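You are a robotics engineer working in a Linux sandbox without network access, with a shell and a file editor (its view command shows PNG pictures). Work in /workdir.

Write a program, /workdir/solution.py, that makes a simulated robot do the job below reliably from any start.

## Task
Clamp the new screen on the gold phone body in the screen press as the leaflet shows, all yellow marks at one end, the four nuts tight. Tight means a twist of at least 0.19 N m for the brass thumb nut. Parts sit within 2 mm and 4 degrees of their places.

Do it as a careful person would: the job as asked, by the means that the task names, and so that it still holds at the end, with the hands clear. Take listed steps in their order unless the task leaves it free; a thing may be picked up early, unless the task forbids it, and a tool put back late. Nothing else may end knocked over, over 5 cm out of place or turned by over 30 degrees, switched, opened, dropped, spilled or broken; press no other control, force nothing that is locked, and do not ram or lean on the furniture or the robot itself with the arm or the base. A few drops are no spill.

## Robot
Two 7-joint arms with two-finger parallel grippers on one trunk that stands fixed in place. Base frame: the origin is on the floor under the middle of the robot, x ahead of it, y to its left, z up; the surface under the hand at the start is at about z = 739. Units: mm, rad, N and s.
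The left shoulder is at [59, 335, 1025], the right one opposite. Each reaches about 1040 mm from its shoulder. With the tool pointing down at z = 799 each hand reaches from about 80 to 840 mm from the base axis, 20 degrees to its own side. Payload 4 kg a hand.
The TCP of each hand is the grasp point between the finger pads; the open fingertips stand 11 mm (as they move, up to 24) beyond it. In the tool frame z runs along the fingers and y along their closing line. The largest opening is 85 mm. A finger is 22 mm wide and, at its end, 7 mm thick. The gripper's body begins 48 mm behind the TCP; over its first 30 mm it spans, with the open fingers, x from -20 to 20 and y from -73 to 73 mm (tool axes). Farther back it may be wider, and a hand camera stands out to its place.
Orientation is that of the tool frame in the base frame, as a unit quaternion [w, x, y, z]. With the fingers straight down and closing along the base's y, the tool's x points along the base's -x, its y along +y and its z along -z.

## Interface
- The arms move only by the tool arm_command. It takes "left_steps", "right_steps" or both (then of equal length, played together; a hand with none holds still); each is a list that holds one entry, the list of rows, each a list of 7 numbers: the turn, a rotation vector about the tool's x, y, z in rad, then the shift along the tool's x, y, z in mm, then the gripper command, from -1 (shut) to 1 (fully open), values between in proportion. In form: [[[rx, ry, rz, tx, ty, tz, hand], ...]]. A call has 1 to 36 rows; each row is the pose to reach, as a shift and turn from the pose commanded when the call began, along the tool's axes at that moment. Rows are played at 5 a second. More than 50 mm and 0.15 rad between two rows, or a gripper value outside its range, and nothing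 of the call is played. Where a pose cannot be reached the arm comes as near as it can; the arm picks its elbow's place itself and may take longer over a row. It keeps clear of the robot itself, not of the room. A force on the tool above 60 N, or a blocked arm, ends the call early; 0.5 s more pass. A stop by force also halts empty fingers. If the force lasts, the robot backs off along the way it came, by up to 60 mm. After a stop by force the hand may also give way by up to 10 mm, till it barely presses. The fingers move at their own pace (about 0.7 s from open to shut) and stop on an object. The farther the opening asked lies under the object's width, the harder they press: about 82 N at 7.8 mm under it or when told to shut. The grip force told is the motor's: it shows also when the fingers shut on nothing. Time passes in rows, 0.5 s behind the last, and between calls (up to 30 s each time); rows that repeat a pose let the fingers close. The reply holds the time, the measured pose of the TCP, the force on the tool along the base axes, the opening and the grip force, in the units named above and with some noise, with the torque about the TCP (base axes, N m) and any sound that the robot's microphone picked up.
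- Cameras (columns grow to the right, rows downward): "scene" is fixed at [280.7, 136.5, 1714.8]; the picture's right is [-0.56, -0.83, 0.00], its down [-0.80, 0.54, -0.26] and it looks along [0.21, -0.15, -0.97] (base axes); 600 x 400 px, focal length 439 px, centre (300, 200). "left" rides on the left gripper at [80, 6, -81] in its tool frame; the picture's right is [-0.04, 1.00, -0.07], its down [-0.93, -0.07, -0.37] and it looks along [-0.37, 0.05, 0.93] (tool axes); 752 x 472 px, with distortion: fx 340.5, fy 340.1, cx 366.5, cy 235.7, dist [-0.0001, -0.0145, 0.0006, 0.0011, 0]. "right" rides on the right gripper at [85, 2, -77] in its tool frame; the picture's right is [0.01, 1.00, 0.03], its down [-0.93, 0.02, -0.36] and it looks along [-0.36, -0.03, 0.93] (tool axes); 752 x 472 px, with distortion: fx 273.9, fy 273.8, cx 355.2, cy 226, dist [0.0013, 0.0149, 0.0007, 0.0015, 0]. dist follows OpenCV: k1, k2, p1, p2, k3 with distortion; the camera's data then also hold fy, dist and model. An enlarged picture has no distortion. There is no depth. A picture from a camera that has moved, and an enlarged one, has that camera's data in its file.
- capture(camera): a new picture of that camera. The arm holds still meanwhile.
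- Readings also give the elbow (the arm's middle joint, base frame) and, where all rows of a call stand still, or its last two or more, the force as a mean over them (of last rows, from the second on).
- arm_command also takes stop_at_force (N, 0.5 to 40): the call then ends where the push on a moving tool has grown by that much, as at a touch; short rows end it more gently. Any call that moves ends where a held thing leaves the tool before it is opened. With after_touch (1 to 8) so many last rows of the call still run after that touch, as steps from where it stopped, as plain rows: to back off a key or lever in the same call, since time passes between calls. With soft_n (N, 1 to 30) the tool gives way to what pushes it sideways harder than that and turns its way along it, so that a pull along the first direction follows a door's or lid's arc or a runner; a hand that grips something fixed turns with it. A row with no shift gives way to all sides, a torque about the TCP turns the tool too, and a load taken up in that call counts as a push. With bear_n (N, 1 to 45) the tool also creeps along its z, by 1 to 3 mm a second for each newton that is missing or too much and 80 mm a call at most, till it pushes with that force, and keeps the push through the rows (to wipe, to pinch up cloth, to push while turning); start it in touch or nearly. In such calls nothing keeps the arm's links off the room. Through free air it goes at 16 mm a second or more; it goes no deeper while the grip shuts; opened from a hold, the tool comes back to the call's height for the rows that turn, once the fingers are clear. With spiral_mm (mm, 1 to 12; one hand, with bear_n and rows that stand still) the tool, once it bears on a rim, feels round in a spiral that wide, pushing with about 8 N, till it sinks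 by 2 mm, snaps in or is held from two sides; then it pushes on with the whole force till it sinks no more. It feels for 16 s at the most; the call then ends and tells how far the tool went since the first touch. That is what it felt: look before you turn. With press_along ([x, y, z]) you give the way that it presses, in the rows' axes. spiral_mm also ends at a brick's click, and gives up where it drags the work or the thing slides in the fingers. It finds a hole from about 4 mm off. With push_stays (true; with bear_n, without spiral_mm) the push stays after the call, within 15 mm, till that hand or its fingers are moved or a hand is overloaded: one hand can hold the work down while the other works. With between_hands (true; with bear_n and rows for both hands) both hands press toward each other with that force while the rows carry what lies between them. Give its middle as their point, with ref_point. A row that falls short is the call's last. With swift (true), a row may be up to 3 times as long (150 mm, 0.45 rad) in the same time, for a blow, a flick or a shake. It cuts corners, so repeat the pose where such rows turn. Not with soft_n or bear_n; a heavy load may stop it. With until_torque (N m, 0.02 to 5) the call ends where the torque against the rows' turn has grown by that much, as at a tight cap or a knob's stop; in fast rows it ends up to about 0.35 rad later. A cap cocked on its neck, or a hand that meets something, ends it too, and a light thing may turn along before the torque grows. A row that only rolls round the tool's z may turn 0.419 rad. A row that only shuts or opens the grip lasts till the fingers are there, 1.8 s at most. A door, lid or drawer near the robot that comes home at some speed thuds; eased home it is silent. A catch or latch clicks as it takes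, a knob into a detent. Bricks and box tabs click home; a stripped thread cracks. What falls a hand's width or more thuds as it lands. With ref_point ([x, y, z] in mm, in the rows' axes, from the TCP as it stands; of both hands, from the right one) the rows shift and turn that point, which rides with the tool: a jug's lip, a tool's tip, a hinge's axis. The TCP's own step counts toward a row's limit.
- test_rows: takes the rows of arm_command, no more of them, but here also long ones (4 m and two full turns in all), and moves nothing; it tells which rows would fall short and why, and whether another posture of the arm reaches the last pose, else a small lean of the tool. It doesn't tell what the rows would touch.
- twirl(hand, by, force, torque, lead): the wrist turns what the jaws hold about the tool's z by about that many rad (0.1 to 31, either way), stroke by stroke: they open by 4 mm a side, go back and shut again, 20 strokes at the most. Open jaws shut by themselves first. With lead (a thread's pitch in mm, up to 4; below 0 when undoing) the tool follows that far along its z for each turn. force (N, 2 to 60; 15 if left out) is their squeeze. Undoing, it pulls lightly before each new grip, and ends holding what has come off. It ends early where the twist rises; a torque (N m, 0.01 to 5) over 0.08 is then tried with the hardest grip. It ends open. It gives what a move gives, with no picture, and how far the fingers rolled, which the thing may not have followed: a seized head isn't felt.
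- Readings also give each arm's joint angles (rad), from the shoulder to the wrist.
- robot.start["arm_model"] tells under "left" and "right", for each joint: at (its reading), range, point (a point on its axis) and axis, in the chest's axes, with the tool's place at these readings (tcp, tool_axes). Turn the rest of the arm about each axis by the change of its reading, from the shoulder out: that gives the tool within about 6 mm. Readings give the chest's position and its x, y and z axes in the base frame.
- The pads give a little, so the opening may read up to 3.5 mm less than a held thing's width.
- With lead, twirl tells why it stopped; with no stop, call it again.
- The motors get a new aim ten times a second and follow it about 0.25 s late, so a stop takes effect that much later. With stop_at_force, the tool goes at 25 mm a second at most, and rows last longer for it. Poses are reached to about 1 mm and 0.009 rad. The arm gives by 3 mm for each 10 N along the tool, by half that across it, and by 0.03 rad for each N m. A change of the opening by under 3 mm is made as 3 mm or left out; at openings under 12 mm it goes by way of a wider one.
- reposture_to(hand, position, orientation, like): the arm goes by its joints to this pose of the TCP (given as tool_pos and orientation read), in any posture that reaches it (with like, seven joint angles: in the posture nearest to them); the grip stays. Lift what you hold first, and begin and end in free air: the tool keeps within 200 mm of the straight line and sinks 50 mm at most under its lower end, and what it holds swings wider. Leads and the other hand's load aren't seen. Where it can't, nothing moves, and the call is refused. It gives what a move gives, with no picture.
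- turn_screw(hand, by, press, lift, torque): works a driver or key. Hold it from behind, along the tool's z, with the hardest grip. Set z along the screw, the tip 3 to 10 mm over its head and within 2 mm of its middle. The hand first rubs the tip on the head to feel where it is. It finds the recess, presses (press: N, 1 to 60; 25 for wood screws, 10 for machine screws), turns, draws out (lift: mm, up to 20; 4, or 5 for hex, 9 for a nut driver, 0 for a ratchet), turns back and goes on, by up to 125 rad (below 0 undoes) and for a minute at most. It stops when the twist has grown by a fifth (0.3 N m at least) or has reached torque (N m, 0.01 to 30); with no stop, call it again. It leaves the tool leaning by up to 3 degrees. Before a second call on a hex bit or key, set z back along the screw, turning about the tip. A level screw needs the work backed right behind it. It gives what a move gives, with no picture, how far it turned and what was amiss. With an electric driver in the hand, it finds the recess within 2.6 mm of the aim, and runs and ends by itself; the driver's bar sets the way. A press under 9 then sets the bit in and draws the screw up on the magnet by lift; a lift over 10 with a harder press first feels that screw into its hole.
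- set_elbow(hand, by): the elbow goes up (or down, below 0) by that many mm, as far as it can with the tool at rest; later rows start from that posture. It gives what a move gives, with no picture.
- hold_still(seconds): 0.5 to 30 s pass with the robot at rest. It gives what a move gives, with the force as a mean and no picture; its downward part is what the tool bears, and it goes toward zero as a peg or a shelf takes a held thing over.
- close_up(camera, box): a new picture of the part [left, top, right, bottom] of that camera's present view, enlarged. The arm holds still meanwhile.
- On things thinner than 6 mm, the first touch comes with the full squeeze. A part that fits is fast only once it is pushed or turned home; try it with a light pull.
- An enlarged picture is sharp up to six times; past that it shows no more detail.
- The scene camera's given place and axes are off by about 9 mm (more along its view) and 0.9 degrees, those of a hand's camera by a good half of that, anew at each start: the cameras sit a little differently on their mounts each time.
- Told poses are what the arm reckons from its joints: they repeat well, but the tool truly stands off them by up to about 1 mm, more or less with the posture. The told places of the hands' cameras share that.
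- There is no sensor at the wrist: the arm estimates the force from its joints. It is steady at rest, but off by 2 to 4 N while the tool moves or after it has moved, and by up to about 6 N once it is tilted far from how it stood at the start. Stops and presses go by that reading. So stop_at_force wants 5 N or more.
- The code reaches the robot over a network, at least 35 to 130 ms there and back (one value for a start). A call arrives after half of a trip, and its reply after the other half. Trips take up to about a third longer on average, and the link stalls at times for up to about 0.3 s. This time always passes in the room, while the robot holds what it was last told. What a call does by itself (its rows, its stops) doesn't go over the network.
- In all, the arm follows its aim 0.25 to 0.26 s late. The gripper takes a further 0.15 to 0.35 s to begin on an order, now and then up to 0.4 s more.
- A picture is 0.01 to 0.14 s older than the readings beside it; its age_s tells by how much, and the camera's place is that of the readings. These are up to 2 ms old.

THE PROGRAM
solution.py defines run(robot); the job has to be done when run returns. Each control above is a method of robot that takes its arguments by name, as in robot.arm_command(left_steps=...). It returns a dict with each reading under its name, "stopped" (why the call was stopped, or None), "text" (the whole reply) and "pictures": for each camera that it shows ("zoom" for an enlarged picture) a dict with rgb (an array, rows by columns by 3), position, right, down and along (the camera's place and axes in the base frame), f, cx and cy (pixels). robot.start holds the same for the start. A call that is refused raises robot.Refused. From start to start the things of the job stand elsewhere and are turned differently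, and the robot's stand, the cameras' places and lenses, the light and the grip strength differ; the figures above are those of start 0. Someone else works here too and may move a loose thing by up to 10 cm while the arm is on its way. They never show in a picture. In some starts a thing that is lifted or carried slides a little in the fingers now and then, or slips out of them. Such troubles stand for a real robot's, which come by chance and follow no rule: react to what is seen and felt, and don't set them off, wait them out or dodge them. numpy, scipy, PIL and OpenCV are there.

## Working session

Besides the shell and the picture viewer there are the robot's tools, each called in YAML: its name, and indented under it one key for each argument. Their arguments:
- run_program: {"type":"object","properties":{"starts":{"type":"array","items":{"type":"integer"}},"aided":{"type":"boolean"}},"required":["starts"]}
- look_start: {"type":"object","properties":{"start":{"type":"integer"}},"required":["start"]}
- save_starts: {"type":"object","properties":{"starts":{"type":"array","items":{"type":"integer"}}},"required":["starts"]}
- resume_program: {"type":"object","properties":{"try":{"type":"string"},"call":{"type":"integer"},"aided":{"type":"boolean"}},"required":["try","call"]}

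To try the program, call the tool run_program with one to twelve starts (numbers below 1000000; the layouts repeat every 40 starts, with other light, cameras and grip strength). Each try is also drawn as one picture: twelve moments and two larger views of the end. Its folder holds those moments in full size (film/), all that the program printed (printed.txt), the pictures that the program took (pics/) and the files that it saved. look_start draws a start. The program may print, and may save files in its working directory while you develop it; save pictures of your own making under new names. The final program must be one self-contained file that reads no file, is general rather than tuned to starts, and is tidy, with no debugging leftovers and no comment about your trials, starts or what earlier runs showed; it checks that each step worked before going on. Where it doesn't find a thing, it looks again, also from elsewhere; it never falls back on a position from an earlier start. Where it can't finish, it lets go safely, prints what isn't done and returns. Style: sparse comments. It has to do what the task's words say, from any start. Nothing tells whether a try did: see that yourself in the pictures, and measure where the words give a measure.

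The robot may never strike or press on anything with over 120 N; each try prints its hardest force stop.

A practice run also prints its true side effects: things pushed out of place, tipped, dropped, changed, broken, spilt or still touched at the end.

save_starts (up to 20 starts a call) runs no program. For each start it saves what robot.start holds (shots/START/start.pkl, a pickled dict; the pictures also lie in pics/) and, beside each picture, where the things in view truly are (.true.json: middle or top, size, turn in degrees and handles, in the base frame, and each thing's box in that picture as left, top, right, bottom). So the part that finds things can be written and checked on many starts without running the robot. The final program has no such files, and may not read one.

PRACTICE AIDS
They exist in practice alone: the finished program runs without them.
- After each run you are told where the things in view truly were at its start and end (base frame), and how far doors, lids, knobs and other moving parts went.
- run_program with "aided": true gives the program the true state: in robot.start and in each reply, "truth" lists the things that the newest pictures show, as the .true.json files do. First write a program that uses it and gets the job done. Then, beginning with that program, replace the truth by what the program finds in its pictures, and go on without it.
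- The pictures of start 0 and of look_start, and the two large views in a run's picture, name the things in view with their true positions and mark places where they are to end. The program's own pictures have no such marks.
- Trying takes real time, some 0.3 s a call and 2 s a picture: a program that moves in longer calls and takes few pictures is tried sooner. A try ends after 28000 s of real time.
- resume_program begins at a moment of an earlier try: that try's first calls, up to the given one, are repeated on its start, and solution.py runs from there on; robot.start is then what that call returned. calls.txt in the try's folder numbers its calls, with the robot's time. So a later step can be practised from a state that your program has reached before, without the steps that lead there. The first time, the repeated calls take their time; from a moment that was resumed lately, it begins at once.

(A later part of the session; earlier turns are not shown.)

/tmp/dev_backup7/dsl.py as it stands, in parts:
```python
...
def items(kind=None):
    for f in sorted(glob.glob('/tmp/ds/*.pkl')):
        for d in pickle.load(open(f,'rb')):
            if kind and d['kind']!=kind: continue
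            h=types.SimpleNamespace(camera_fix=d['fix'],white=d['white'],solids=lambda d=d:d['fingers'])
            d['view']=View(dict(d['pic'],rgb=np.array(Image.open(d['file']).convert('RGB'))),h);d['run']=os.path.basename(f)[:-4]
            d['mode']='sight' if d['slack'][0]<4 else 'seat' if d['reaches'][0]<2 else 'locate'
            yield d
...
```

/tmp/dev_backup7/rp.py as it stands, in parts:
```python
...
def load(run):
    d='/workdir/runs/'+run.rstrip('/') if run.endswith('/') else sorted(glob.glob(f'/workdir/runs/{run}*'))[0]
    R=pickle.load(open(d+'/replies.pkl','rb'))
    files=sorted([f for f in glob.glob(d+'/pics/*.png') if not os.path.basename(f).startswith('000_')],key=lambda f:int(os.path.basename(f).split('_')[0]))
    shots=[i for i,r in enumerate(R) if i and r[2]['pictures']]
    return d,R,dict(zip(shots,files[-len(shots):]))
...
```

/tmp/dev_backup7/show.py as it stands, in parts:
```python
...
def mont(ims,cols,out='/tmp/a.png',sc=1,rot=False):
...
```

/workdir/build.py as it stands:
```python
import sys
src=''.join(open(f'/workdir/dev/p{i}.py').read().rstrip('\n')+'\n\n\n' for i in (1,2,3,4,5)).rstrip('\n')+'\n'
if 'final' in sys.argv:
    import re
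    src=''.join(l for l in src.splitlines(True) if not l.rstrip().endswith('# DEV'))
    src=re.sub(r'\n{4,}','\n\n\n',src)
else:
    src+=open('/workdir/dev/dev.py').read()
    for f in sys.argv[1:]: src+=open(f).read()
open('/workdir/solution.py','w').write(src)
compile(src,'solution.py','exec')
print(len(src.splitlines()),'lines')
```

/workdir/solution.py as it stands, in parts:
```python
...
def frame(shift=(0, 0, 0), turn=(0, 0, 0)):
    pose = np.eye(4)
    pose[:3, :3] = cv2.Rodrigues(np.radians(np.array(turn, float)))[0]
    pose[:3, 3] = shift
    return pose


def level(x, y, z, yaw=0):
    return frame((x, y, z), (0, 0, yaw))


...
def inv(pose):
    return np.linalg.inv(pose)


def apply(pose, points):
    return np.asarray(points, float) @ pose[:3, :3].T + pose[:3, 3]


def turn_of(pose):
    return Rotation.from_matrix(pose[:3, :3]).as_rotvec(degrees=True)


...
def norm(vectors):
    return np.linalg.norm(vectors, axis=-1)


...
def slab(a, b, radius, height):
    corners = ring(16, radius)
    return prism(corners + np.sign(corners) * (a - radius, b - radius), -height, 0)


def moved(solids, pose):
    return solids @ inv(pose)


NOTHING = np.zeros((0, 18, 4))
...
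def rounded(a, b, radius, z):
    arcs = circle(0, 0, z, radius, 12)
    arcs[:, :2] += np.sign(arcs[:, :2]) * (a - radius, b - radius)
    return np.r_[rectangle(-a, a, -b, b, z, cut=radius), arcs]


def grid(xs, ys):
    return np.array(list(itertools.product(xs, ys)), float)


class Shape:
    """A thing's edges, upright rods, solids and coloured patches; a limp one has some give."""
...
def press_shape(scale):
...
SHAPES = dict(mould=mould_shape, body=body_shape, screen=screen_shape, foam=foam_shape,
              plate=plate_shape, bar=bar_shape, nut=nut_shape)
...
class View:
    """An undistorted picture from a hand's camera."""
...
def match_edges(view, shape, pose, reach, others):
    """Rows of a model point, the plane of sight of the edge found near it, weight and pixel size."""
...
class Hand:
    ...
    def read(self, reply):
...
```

```bash
cd /workdir && cat /tmp/creep.py; ls /tmp/views_*.pkl; ls shots | tr '\n' ' '; nproc
```

```text
import sys,re,io,contextlib,pickle
sys.path.insert(0,'/workdir/dev')
from rp import *
from multiprocessing import Pool
def one(run):
    L=open(f'/workdir/runs/{run}/log.txt').read()
    upto=int(re.findall(r'\| *(\d+) +[\d.]+ placed bar',L)[-1])
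    r=Replay(run+'/',upto);G={'__name__':'sol'}
    exec(open(r.d+'/solution.py').read(),G);G['_S']['level']=-2
    out=[];keep=[];pin=G['Bench'].press_in;inv=G['inv']
    def press_in(b,view):
        P=pin(b,view)
        keep.append(dict(call=r.i,rgb=view.rgb.astype(np.float16),focal=view.focal,centre=view.centre,grain=view.grain,told=view.told,fix=view.hand.camera_fix,fingers=view.fingers,P=P,known=view.hand.press,bpress=b.press,scale=b.scale,side=view.hand.side,held=view.hand.part and view.hand.part.kind,tool=view.hand.pose,
            parts=[(p.kind,p.pose,p.seat and G['SEATS'].index(p.seat)) for p in b.parts]))
        for p in b.parts:
            if p.kind=='plate' and b.on_press(p) and view.hand.part is not p:
                f=G['fit_pose']([view],p.shape,P@G['level'](0,0,28.7*b.scale),(3,3,1.5,1,1,2),G['NEAR'],b.solids([p]))
                e=(inv(P)@f.pose)[:3,3]-(0,0,28.7*b.scale);c=(inv(P)@view.pose)[:3,3]
                out.append('%d cam(%.0f,%.0f) %.1f %.1f %.1f'%(r.i,*c[:2],*e))
        return P
    G['Bench'].press_in=press_in
    job=G['Job'](G['_Recorder'](r))
    with contextlib.redirect_stdout(io.StringIO()):
        try: job.work()
        except Done: pass
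    pickle.dump(keep,open(f'/tmp/views_{run}.pkl','wb'))
    return run+' | '+' | '.join(out)
if __name__=='__main__':
    with Pool(2) as p:
        for l in p.imap(one,sys.argv[1:]): print(l,flush=True)
/tmp/views_028_start20.pkl
/tmp/views_028_start21.pkl
/tmp/views_028_start22.pkl
/tmp/views_028_start23.pkl
/tmp/views_028_start24.pkl
/tmp/views_028_start27.pkl
/tmp/views_029_start130.pkl
/tmp/views_029_start2019.pkl
/tmp/views_029_start213.pkl
/tmp/views_029_start266.pkl
/tmp/views_029_start5026.pkl
/tmp/views_029_start7777.pkl
/tmp/views_029_start85.pkl
/tmp/views_029_start99842.pkl
0 1 10 11 12 13 14 15 16 17 18 19 2 3 4 5 6 7 8 9 2
```

```bash
cd /workdir && cat dev/rp.py | head -80; cat /tmp/cap.py; cat dev/dev.py | head -120
```

```text
import pickle,glob,os,numpy as np
from PIL import Image
def load(run):
    d='/workdir/runs/'+run.rstrip('/') if run.endswith('/') else sorted(glob.glob(f'/workdir/runs/{run}*'))[0]
    R=pickle.load(open(d+'/replies.pkl','rb'))
    files=sorted([f for f in glob.glob(d+'/pics/*.png') if not os.path.basename(f).startswith('000_')],key=lambda f:int(os.path.basename(f).split('_')[0]))
    shots=[i for i,r in enumerate(R) if i and r[2]['pictures']]
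    return d,R,dict(zip(shots,files[-len(shots):]))
def picture(run,call):
    d,R,F=load(run);p=dict(list(R[call][2]['pictures'].values())[0]);p['rgb']=np.array(Image.open(F[call]).convert('RGB'));return p
if __name__=='__main__':
    import sys
    sys.path.insert(0,'/workdir/dev')
    from show import mont
    d,R,F=load(sys.argv[1]);cs=[int(a) for a in sys.argv[3:]]
    mont([np.array(Image.open(F[c]).convert('RGB')) for c in cs],int(sys.argv[2]),'/tmp/m.png',sc=min(1,2/int(sys.argv[2])))

class Done(BaseException): pass
class Replay:
    class Refused(Exception): pass
    def __init__(s,run,upto=10**9):
        s.d,s.R,s.F=load(run);s.i=0;s.upto=min(upto,len(s.R)-1)
        s.start=s.R[0][2]
        for c,p in s.start['pictures'].items(): p['rgb']=np.array(Image.open(f'{s.d}/pics/000_{c}.png').convert('RGB'))
    def __getattr__(s,name):
        def call(**k):
            s.i+=1
            if s.i>s.upto: raise Done
            n,_,d=s.R[s.i]
            if n!=name: print('replay diverges at',s.i,n,name);raise Done
            for p in d['pictures'].values(): p['rgb']=np.array(Image.open(s.F[s.i]).convert('RGB'))
            return d
        return call
def replay(run,upto=10**9,src=None,level=-2):
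    r=Replay(run,upto);G={'__name__':'sol'}
    exec(open(src or r.d+'/solution.py').read(),G);G['_S']['level']=level
    fits=[];f0=G['fit_pose']
    def fp(views,shape,guess,slack,*a,**k):
        o=f0(views,shape,guess,slack,*a,**k);fits.append(dict(call=r.i,views=views,shape=shape,guess=guess,slack=slack,rest=a,out=o,truth=G['_S']['truth']));return o
    G['fit_pose']=fp
    job=G['Job'](G['_Recorder'](r))
    try: job.work()
    except Done: pass
    except G['GiveUp'] as e: print('giveup',e)
    G['fit_pose']=f0
    return G,job,fits
def overlay(G,view,shape,pose,others=None,up=1,crop=False):
    import cv2
    im=cv2.resize(np.clip(view.rgb*1.2,0,255).astype(np.uint8),None,fx=up,fy=up)
    M=G['inv'](view.pose)@pose;e=shape.seen_from(G['inv'](M)[:3,3])
    hid=G['blocked'](np.r_[view.fingers,G['NOTHING'] if others is None else others],G['apply'](pose,e[:,:3]),view.pose[:3,3],-0.4)
    px=(view.pixels(G['apply'](M,e[~hid,:3]))+.5)*up-.5
    for p in px: cv2.circle(im,tuple(int(v) for v in np.round(p*8)),10,(255,0,255),-1,cv2.LINE_AA,3)
    if crop and len(px):
        a=np.maximum(px.min(0)-30,0).astype(int);b=(px.max(0)+30).astype(int);im=im[a[1]:b[1],a[0]:b[0]]
    return im
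_S["cap"]=3200;_S["seed"]=5


import pickle as _pickle, time as _time, traceback as _tb
np.set_printoptions(precision=2, suppress=True, linewidth=200)
_S = dict(time=0, call=0, truth=[], lines=[], replies=[], quiet=False)
_NAMES = dict(plate='black pressure plate', bar='blue clamp bar', nut='brass thumb nut', body='gold phone body', mould='green mould end', screen='new white screen', foam='orange foam pad')


def log(level_, *words):
    text = "%4d %6.1f " % (_S["call"], _S["time"]) + " ".join("%.2f" % w if isinstance(w, float) else str(w) for w in words)
    _S["lines"].append("%d|%s" % (level_, text))
    if level_ <= _S.get("level", -1):
        print(text)


def extra(d):
    return [l[:150] for l in d['text'].split('\n') if l and not l.startswith(('left_', 'right_', 'chest', 'time')) and 'allow a turn' not in l] or ""


def truth(part):
    ts = [t for t in _S["truth"] if t["name"] == _NAMES[part.kind]]
    if not ts:
        return ""
    mid = apply(part.pose, (0, 8.6 * part.shape.height / 19.9, -0.4 * part.shape.height) if part.kind == "mould" else (0, 0, -part.shape.height / 2))
    t = min(ts, key=lambda t: norm(t["centre"] - mid))
    return "T%s yaw %s/%.0f tilt %s" % (np.round(mid - t["centre"], 1), t["yaw"], heading(part.pose), t.get("tilt"))


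class _Recorder:
    def __init__(self, robot):
        self._r, self.start, self.Refused = robot, robot.start, robot.Refused
        self._keep("start", {}, robot.start)

    def _keep(self, name, k, d):
        _S["time"] = d.get("time", _S["time"])
        if d.get("truth"):
            _S["truth"] = d["truth"]
        d = dict(d)
        d["pictures"] = {c: {a: b for a, b in p.items() if a != "rgb"} for c, p in d.get("pictures", {}).items()}
        _S["replies"].append((name, k, d))

    def __getattr__(self, name):
        def call(**k):
            _S["call"] += 1
            if _S["time"] > _S.get("cap", 1700):
                raise RuntimeError("cap")
            d = getattr(self._r, name)(**k)
            self._keep(name, k, d)
            return d
        return call


_run = run


def run(robot):
    t0, c0 = _time.time(), _time.process_time()
    try:
        _run(_Recorder(robot))
    except Exception:
        log(-1, _tb.format_exc()[-900:])
    log(-1, "end: real %.0f cpu %.0f retries %d" % (_time.time() - t0, _time.process_time() - c0, sum("RETRY" in l for l in _S["lines"])))
    open("log.txt", "w").write("\n".join(_S["lines"]) + "\n")
    _pickle.dump(_S["replies"], open("replies.pkl", "wb"))
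```

```bash
cd /workdir && cat > /tmp/psize.py <<'E'
import pickle,glob,numpy as np,itertools,sys
from multiprocessing import Pool
G={'__name__':'s'};exec(open('/workdir/solution.py').read(),G);globals().update({k:v for k,v in G.items() if not k.startswith('__')})
class H: pass
def mk(k):
    v=View.__new__(View);v.rgb=k['rgb'].astype(np.float32);v.focal=k['focal'];v.centre=k['centre'];v.grain=k['grain']
    v.hand=H();v.hand.camera_fix=k['fix'];v.told=inv(k['P'])@k['told'];v.fingers=moved(k['fingers'],inv(k['P']))
    sh={n:f(k['scale']) for n,f in SHAPES.items()}
    oth=[press_shape(k['scale']).solids]
    for kind,pose,seat in k['parts']:
        if kind not in('plate','foam','screen','body'):
            oth.append(moved(sh[kind].solids,inv(k['bpress'])@pose))
    v.fingers=np.concatenate([v.fingers,*oth]);return v
def one(f):
    K=pickle.load(open(f,'rb'));s=K[0]['scale']
    K=[k for k in K if k['held']!='plate' and any(kind=='plate' and norm((inv(k['P'])@pose)[:2,3])<20 for kind,pose,_ in k['parts'])]
    V=[mk(k) for k in K]
    a,b,r,h=61.2,28.25,8.2,7.7;pose=level(0,0,28.7*s)
    for reach in (2.5,2.5,1.5,1.5,1,1,0.8):
        sh=Shape(s,8,[rounded(a,b,r,z) for z in(-.2,-h)],[slab(a,b,r,h)@frame((0,0,.2))],patches=[('black',grid([0],[0]))])
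        rows=np.concatenate([match_edges(v,sh,pose,reach,NOTHING) for v in V])
        p=rows[:,:3]/s
        def res(x):
            q=p.copy();q[:,0]+=np.sign(p[:,0])*(abs(p[:,0])>a-r)*x[6];q[:,1]+=np.sign(p[:,1])*(abs(p[:,1])>b-r)*x[7];q[:,2]-=(p[:,2]<-3)*x[8]
            w=apply(pose@frame(x[:3],x[3:6]),q*s)
            return np.r_[((w*rows[:,3:6]).sum(1)+rows[:,6])*rows[:,7]**.5/max(.25,reach/4),x*.3]
        x=least_squares(res,np.zeros(9),loss='cauchy').x
        pose=pose@frame(x[:3],x[3:6]);a+=x[6];b+=x[7];h+=x[8]
    return '%s n%d a%.2f b%.2f h%.2f'%(f[11:-4],len(V),a,b,h),pose[:3,3]-(0,0,28.7*s),turn_of(pose),np.mean(abs(res(x))<1.5)
if __name__=='__main__':
    with Pool(2) as p:
        for l in p.imap(one,sorted(glob.glob('/tmp/views_*.pkl'))): print(*l,flush=True)
E
python /tmp/psize.py
```

```text
028_start20 n5 a62.04 b28.23 h15.30 [-0.79 -1.23 -0.01] [-0.14 -0.99  0.2 ] 0.9121212121212121
028_start21 n5 a60.82 b28.27 h8.41 [-0.12 -0.06  0.98] [ 0.72 -0.2   0.  ] 0.8680981595092024
028_start22 n5 a61.33 b28.34 h7.85 [0.59 0.07 0.67] [ 0.5  -0.39 -0.11] 0.9375
028_start23 n5 a61.29 b28.32 h8.07 [-0.22 -0.38  0.53] [ 0.49 -0.41 -0.  ] 0.948948948948949
028_start24 n5 a60.93 b28.31 h13.74 [-0.12 -0.5   0.87] [ 0.48 -0.4  -0.22] 0.8480243161094225
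028_start27 n5 a61.19 b28.29 h12.18 [ 0.46 -0.33  0.5 ] [ 0.45 -0.33  0.05] 0.9583333333333334
029_start130 n5 a61.10 b28.30 h7.69 [0.13 0.7  0.77] [ 0.41 -0.25 -0.08] 0.9262536873156342
029_start2019 n5 a61.40 b28.35 h7.87 [0.35 0.53 0.48] [ 0.72 -0.49  0.12] 0.9764705882352941
029_start213 n5 a61.26 b28.31 h10.48 [-0.22  0.24  0.61] [ 0.34 -0.38  0.3 ] 0.8991097922848664
029_start266 n5 a61.69 b28.12 h9.03 [0.1  0.75 1.05] [ 0.36 -0.93  0.09] 0.8276923076923077
029_start5026 n5 a61.60 b28.40 h7.91 [-0.15  0.33 -0.18] [ 0.6   0.24 -0.38] 0.8553459119496856
029_start7777 n5 a61.52 b28.11 h10.43 [-1.3   0.39  2.12] [ 1.31 -0.16  0.08] 0.8173652694610778
029_start85 n5 a60.85 b28.28 h14.94 [ 0.05 -0.73  0.83] [ 0.4  -0.14 -0.03] 0.9634146341463414
029_start99842 n5 a61.84 b28.26 h11.75 [1.2  0.46 0.76] [0.5  0.28 0.03] 0.9296636085626911
```

```bash
cd /workdir && cp -r dev /tmp/dev_backup8 && python build.py final && grep -nE "_S\b|\blog\(|truth|where\(pose|DEV|self\.where|bench\.where" solution.py | grep -v "np.log"; awk 'length>112' solution.py; python -m pyflakes solution.py 2>&1 | head; python - <<'E'
import ast,re,collections
src=open('/workdir/solution.py').read()
t=ast.parse(src)
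words=collections.Counter(re.findall(r'[A-Za-z_]\w*',src))
for n in ast.walk(t):
    if isinstance(n,(ast.FunctionDef,ast.ClassDef)) and words[n.name]<2: print('unused def',n.name)
    if isinstance(n,ast.Name) and isinstance(n.ctx,ast.Store) and words[n.id]<2: print('unused name',n.id)
    if isinstance(n,ast.Attribute) and isinstance(n.ctx,ast.Store) and words[n.attr]<2: print('unused attr',n.attr)
    if isinstance(n,ast.FunctionDef):
        st={x.id for x in ast.walk(n) if isinstance(x,ast.Name) and isinstance(x.ctx,ast.Store)}|{a.arg for a in n.args.args}
        ld={x.id for x in ast.walk(n) if isinstance(x,ast.Name) and isinstance(x.ctx,ast.Load)}
        for u in st-ld-{'_','self'}: print('unused local',n.name,u)
import builtins
defined={x.id for x in ast.walk(t) if isinstance(x,ast.Name) and isinstance(x.ctx,ast.Store)}|{n.name for n in ast.walk(t) if isinstance(n,(ast.FunctionDef,ast.ClassDef))}|{a.arg for a in ast.walk(t) if isinstance(a,ast.arg)}|{(a.asname or a.name) for a in ast.walk(t) if isinstance(a,ast.alias)}|set(dir(builtins))
print({x.id for x in ast.walk(t) if isinstance(x,ast.Name)}-defined)
E
md5sum solution.py
```

```text
1644 lines
python3.13: No module named pyflakes
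unused def run
{'reason'}
fe4733b20efa858f2db28b53d14c8b13  solution.py
```

run_program:
  starts: [4004,6007]

```text
start 4004: the program ran to its end; ended at 771 s after 346 calls; force stops 0; side effects: none; picture: runs/030_start4004/film.png
truly, at the start (base frame, mm): green mould end middle [655.0, -16.0, 766.0], turned 176.0 degrees; blue clamp bar middle [595.0, 209.0, 763.0], turned -77.0 degrees; green mould end middle [640.0, -134.0, 766.0], turned 174.0 degrees; blue clamp bar middle [552.0, -342.0, 765.0], turned 89.0 degrees; gold phone body middle [537.0, 97.0, 765.0], turned 80.0 degrees; new white screen middle [626.0, 101.0, 763.0], turned 96.0 degrees; orange foam pad middle [505.0, -245.0, 763.0], turned -96.0 degrees; black pressure plate middle [593.0, -246.0, 765.0], turned 102.0 degrees; brass thumb nut middle [550.0, 251.0, 761.0], turned -117.0 degrees; brass thumb nut middle [617.0, 252.0, 761.0], turned -65.0 degrees; brass thumb nut middle [505.0, -389.0, 761.0], turned 18.0 degrees; brass thumb nut middle [581.0, -395.0, 761.0], turned -76.0 degrees; screen press middle [546.0, -71.0, 782.0], turned -96.0 degrees; grey job board middle [574.0, -74.0, 755.0], turned -96.0 degrees; green radio board middle [495.0, -509.0, 763.0], turned -85.0 degrees; blue contact plate middle [421.0, -515.0, 763.0], turned -85.0 degrees
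truly, at the end (base frame, mm): green mould end middle [553.0, -11.0, 779.0], turned 84.0 degrees; blue clamp bar middle [550.0, -39.0, 800.0], turned -95.0 degrees; green mould end middle [541.0, -131.0, 779.0], turned -96.0 degrees; blue clamp bar middle [544.0, -101.0, 800.0], turned 84.0 degrees; gold phone body middle [547.0, -71.0, 776.0], turned -96.0 degrees; new white screen middle [547.0, -71.0, 781.0], turned -96.0 degrees; orange foam pad middle [548.0, -72.0, 785.0], turned -96.0 degrees; black pressure plate middle [547.0, -72.0, 792.0], turned 84.0 degrees; brass thumb nut middle [497.0, -97.0, 811.0], turned -56.0 degrees; brass thumb nut middle [597.0, -44.0, 811.0], turned -11.0 degrees; brass thumb nut middle [503.0, -34.0, 811.0], turned -153.0 degrees; brass thumb nut middle [591.0, -107.0, 811.0], turned 81.0 degrees; blue contact plate middle [421.0, -515.0, 763.0], turned -85.0 degrees; green radio board middle [495.0, -509.0, 763.0], turned -85.0 degrees; test fixture middle [451.0, -640.0, 772.0], turned -85.0 degrees; beige job board middle [474.0, -637.0, 756.0], turned -85.0 degrees
Trying the plate again: it does not sit in its place

start 6007: the program ran to its end; ended at 953 s after 420 calls; force stops 0; side effects: none; picture: runs/030_start6007/film.png
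truly, at the start (base frame, mm): green mould end middle [715.0, -11.0, 757.0], turned 174.0 degrees; blue clamp bar middle [646.0, 204.0, 754.0], turned 81.0 degrees; green mould end middle [711.0, -96.0, 757.0], turned -176.0 degrees; blue clamp bar middle [606.0, -339.0, 757.0], turned -93.0 degrees; gold phone body middle [592.0, 127.0, 757.0], turned 78.0 degrees; new white screen middle [680.0, 114.0, 755.0], turned -91.0 degrees; orange foam pad middle [571.0, -238.0, 753.0], turned -93.0 degrees; black pressure plate middle [655.0, -253.0, 757.0], turned -113.0 degrees; brass thumb nut middle [592.0, 274.0, 752.0], turned 77.0 degrees; brass thumb nut middle [669.0, 255.0, 752.0], turned -119.0 degrees; brass thumb nut middle [558.0, -392.0, 752.0], turned -53.0 degrees; brass thumb nut middle [627.0, -379.0, 752.0], turned -116.0 degrees; screen press middle [606.0, -59.0, 772.0], turned -93.0 degrees; grey job board middle [636.0, -61.0, 747.0], turned -93.0 degrees; blue contact plate middle [556.0, -509.0, 755.0], turned -105.0 degrees; green radio board middle [628.0, -528.0, 755.0], turned -105.0 degrees
truly, at the end (base frame, mm): green mould end middle [602.0, -115.0, 769.0], turned -94.0 degrees; blue clamp bar middle [608.0, -29.0, 789.0], turned 86.0 degrees; green mould end middle [609.0, -2.0, 769.0], turned 87.0 degrees; blue clamp bar middle [604.0, -88.0, 789.0], turned -94.0 degrees; gold phone body middle [606.0, -59.0, 767.0], turned -93.0 degrees; new white screen middle [606.0, -58.0, 772.0], turned -94.0 degrees; orange foam pad middle [606.0, -58.0, 776.0], turned -94.0 degrees; black pressure plate middle [606.0, -58.0, 782.0], turned -93.0 degrees; brass thumb nut middle [563.0, -26.0, 800.0], turned -177.0 degrees; brass thumb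 nut middle [652.0, -32.0, 800.0], turned -10.0 degrees; brass thumb nut middle [559.0, -86.0, 800.0], turned 144.0 degrees; brass thumb nut middle [648.0, -91.0, 800.0], turned 87.0 degrees; blue contact plate middle [556.0, -509.0, 755.0], turned -105.0 degrees; green radio board middle [628.0, -528.0, 755.0], turned -105.0 degrees; beige job board middle [565.0, -640.0, 748.0], turned -105.0 degrees
Trying the mould again: the fingers did not get hold
Trying the bar again: the fingers did not get hold
```

View /workdir/runs/030_start6007/film.png

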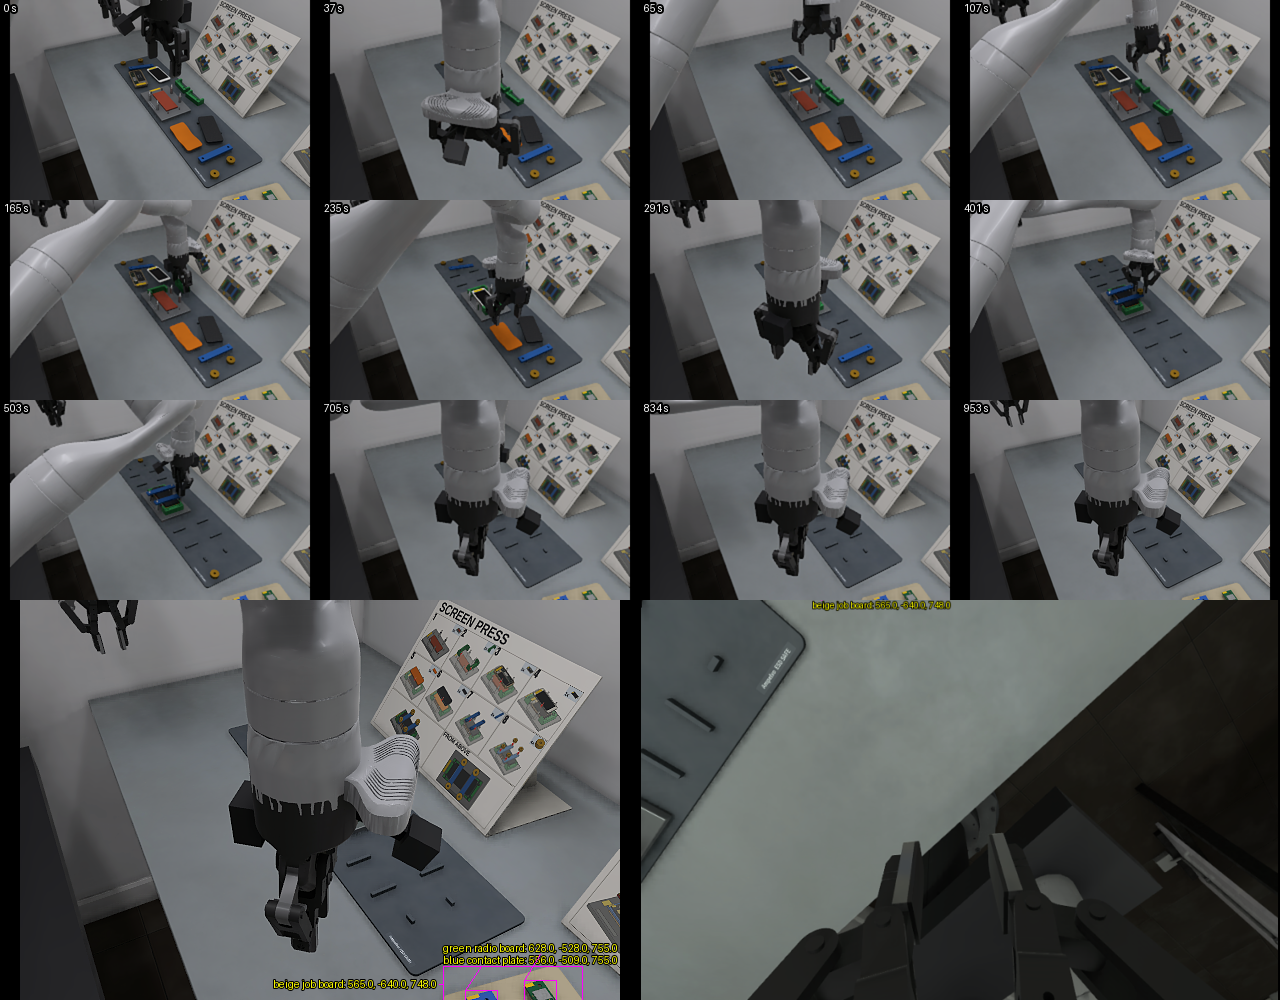

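```bash
cd /workdir && ls runs/030_start6007 && ls runs/030_start6007/pics | grep png | tr '\n' ' '; head -c 1500 runs/030_start6007/calls.txt; echo; ls runs/030_start4004/pics | grep png | tr '\n' ' '
```

```text
calls.txt
film
film.png
pics
printed.txt
solution.py
000_left.png 000_right.png 000_scene.png 004_zoom.png 006_right.png 009_right.png 011_right.png 014_zoom.png 016_right.png 019_right.png 021_right.png 025_zoom.png 028_zoom.png 030_left.png 033_zoom.png 035_zoom.png 038_left.png 040_left.png 042_left.png 046_right.png 049_right.png 053_left.png 055_left.png 059_right.png 061_right.png 065_zoom.png 073_zoom.png 075_zoom.png 078_zoom.png 081_zoom.png 088_zoom.png 090_zoom.png 095_zoom.png 097_zoom.png 104_right.png 107_zoom.png 111_zoom.png 115_zoom.png 123_zoom.png 125_zoom.png 129_zoom.png 132_zoom.png 138_zoom.png 141_zoom.png 145_zoom.png 149_zoom.png 160_zoom.png 162_zoom.png 170_zoom.png 172_zoom.png 179_zoom.png 181_zoom.png 185_zoom.png 189_zoom.png 195_zoom.png 198_zoom.png 200_zoom.png 202_zoom.png 209_zoom.png 211_zoom.png 215_zoom.png 218_zoom.png 225_zoom.png 227_zoom.png 231_zoom.png 234_zoom.png 240_zoom.png 242_zoom.png 294_right.png 297_zoom.png 303_right.png 306_zoom.png 353_zoom.png 356_zoom.png 363_zoom.png 365_zoom.png 410_zoom.png 413_zoom.png 419_zoom.png 421_zoom.png 470_zoom.png 1 3.6 s arm_command
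2 6.1 s arm_command
3 6.2 s close_up
4 8.2 s arm_command
5 8.3 s capture
6 11.8 s arm_command
7 11.8 s capture
8 16.7 s arm_command
9 16.7 s capture
10 20.2 s arm_command
11 20.2 s close_up
12 22.5 s arm_command
13 22.6 s capture
14 25.4 s arm_command
15 25.5 s capture
16 27.2 s arm_command
17 27.3 s capture
18 31.6 s arm_command
19 34.5 s arm_command
20 34.6 s close_up
21 36.6 s arm_command
22 36.7 s close_up
23 40.4 s arm_command
24 40.5 s capture
25 45.3 s arm_command
26 45.4 s close_up
27 48.8 s arm_command
28 48.9 s close_up
29 51.3 s arm_command
30 51.4 s capture
31 54.2 s arm_command
32 54.2 s capture
33 55.8 s arm_command
34 55.9 s capture
35 60.2 s arm_command
36 63.7 s arm_command
37 63.8 s capture
38 65.3 s arm_command
39 65.4 s capture
40 69.5 s arm_command
41 72.0 s arm_command
42 72.1 s capture
43 73.7 s arm_command
44 73.7 s capture
45 77.2 s arm_command
46 79.8 s arm_command
47 79.8 s capture
48 81.4 s arm_command
49 81.5 s capture
50 88.1 s arm_command
51 90.9 s arm_command
52 90.9 s close_up
53 94.4 s arm_command
54 95.5 s arm_command
55 96.7 s arm_command
56 98.2 s arm_command
57 101.4 s arm_command
58 101.5 s close_up
59 103.7 s arm_command
60 103.7 s close_up
61 107.3 s arm_command
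62 107.3 s close_up
63 139.3 s arm_command
64 139.4 s close_up
65 142.8 s arm_command
66 144.1 s arm_command
67 145.5 s arm_command
68 146.8 s arm_command
69 150.6 s arm_command
70 150.7 s close_up
71 153.1 s arm_command
72 153.1 s close_up
73 155.9 s arm_co
000_left.png 000_right.png 000_scene.png 004_zoom.png 006_zoom.png 009_right.png 011_right.png 014_zoom.png 017_right.png 019_right.png 021_right.png 025_zoom.png 028_zoom.png 030_left.png 033_left.png 035_zoom.png 038_left.png 040_left.png 042_left.png 045_zoom.png 052_zoom.png 055_zoom.png 060_zoom.png 064_zoom.png 072_zoom.png 074_zoom.png 079_zoom.png 083_zoom.png 092_zoom.png 094_zoom.png 099_zoom.png 101_zoom.png 110_zoom.png 112_zoom.png 117_zoom.png 120_zoom.png 132_zoom.png 135_zoom.png 142_zoom.png 145_zoom.png 151_zoom.png 154_zoom.png 158_zoom.png 160_zoom.png 162_zoom.png 165_zoom.png 168_zoom.png 169_zoom.png 172_zoom.png 179_zoom.png 181_zoom.png 185_zoom.png 189_zoom.png 195_zoom.png 197_zoom.png 202_zoom.png 204_zoom.png 211_zoom.png 213_zoom.png 251_zoom.png 254_zoom.png 260_left.png 262_zoom.png 298_zoom.png 301_zoom.png 307_zoom.png 309_zoom.png 344_left.png 347_zoom.png 354_zoom.png 356_zoom.png 394_zoom.png 
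```

```bash
cd /workdir && python - <<'E'
import glob,os
for run,rng in (('030_start6007',(50,215)),('030_start4004',(125,165))):
    d='runs/'+run
    calls=[l.split() for l in open(d+'/calls.txt')]
    files=sorted([os.path.basename(f) for f in glob.glob(d+'/pics/*.png') if not os.path.basename(f).startswith('000')])
    shots=[c for c in calls if c[3] in('capture','close_up')]
    print(len(files),len(shots))
    print(' | '.join('%s %s %s'%(c[0],c[1],f[:-4]) for c,f in zip(shots,files) if rng[0]<=int(c[0])<=rng[1]))
E
cat dev/show.py | head -30
```

```text
78 78
52 90.9 065_zoom | 58 101.5 073_zoom | 60 103.7 075_zoom | 62 107.3 078_zoom | 64 139.4 081_zoom | 70 150.7 088_zoom | 72 153.1 090_zoom | 76 158.8 095_zoom | 78 160.8 097_zoom | 84 172.2 104_right | 86 175.0 107_zoom | 90 180.9 111_zoom | 93 186.8 115_zoom | 100 200.4 123_zoom | 102 202.5 125_zoom | 106 209.3 129_zoom | 108 211.8 132_zoom | 114 220.9 138_zoom | 116 223.2 141_zoom | 120 228.9 145_zoom | 123 235.1 149_zoom | 133 255.7 160_zoom | 135 258.2 162_zoom | 142 267.8 170_zoom | 144 270.4 172_zoom | 150 280.0 179_zoom | 152 282.1 181_zoom | 156 287.6 185_zoom | 159 294.3 189_zoom | 165 306.8 195_zoom | 167 309.2 198_zoom | 169 312.6 200_zoom | 171 315.9 202_zoom | 177 325.6 209_zoom | 179 326.9 211_zoom | 183 333.0 215_zoom | 186 339.1 218_zoom | 192 348.8 225_zoom | 194 350.1 227_zoom | 198 356.6 231_zoom | 200 360.6 234_zoom | 206 371.7 240_zoom | 208 372.9 242_zoom
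69 69
126 218.0 154_zoom | 130 223.1 158_zoom | 132 225.3 160_zoom | 134 227.8 162_zoom | 136 231.3 165_zoom | 138 259.6 168_zoom | 139 261.3 169_zoom | 142 268.6 172_zoom | 148 278.7 179_zoom | 150 280.4 181_zoom | 154 286.8 185_zoom | 157 294.5 189_zoom | 163 304.0 195_zoom | 165 305.5 197_zoom
import numpy as np,cv2,pickle
def mont(ims,cols,out='/tmp/a.png',sc=1,rot=False):
    ims=[np.ascontiguousarray(i[::-1,::-1]) if rot else i for i in ims]
    if sc!=1: ims=[cv2.resize(i,None,fx=sc,fy=sc,interpolation=cv2.INTER_AREA if sc<1 else cv2.INTER_CUBIC) for i in ims]
    h=max(i.shape[0] for i in ims);w=max(i.shape[1] for i in ims)
    m=np.zeros((h*((len(ims)+cols-1)//cols),w*cols,3),np.uint8)
    for k,i in enumerate(ims):
        if i.ndim==2: i=np.dstack([i]*3)
        m[(k//cols)*h:(k//cols)*h+i.shape[0],(k%cols)*w:(k%cols)*w+i.shape[1]]=i
    cv2.imwrite(out,m[...,::-1])
```

```bash
cd /workdir && cat > /tmp/pm.py <<'E'
import sys,glob,numpy as np
sys.path.insert(0,'/workdir/dev')
from show import mont
from PIL import Image
cols=int(sys.argv[1]);ims=[]
for a in sys.argv[2:]:
    run,ns=a.split(':')
    for n in ns.split(','): ims.append(np.array(Image.open(glob.glob(f'/workdir/runs/{run}/pics/{int(n):03d}_*.png')[0]).convert('RGB')))
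mont(ims,cols,'/tmp/m.png',sc=min(1,2/cols))
E
python /tmp/pm.py 3 030_start6007:65,73,75,78,81,195,198,200,202
```

```text
(no output)
```

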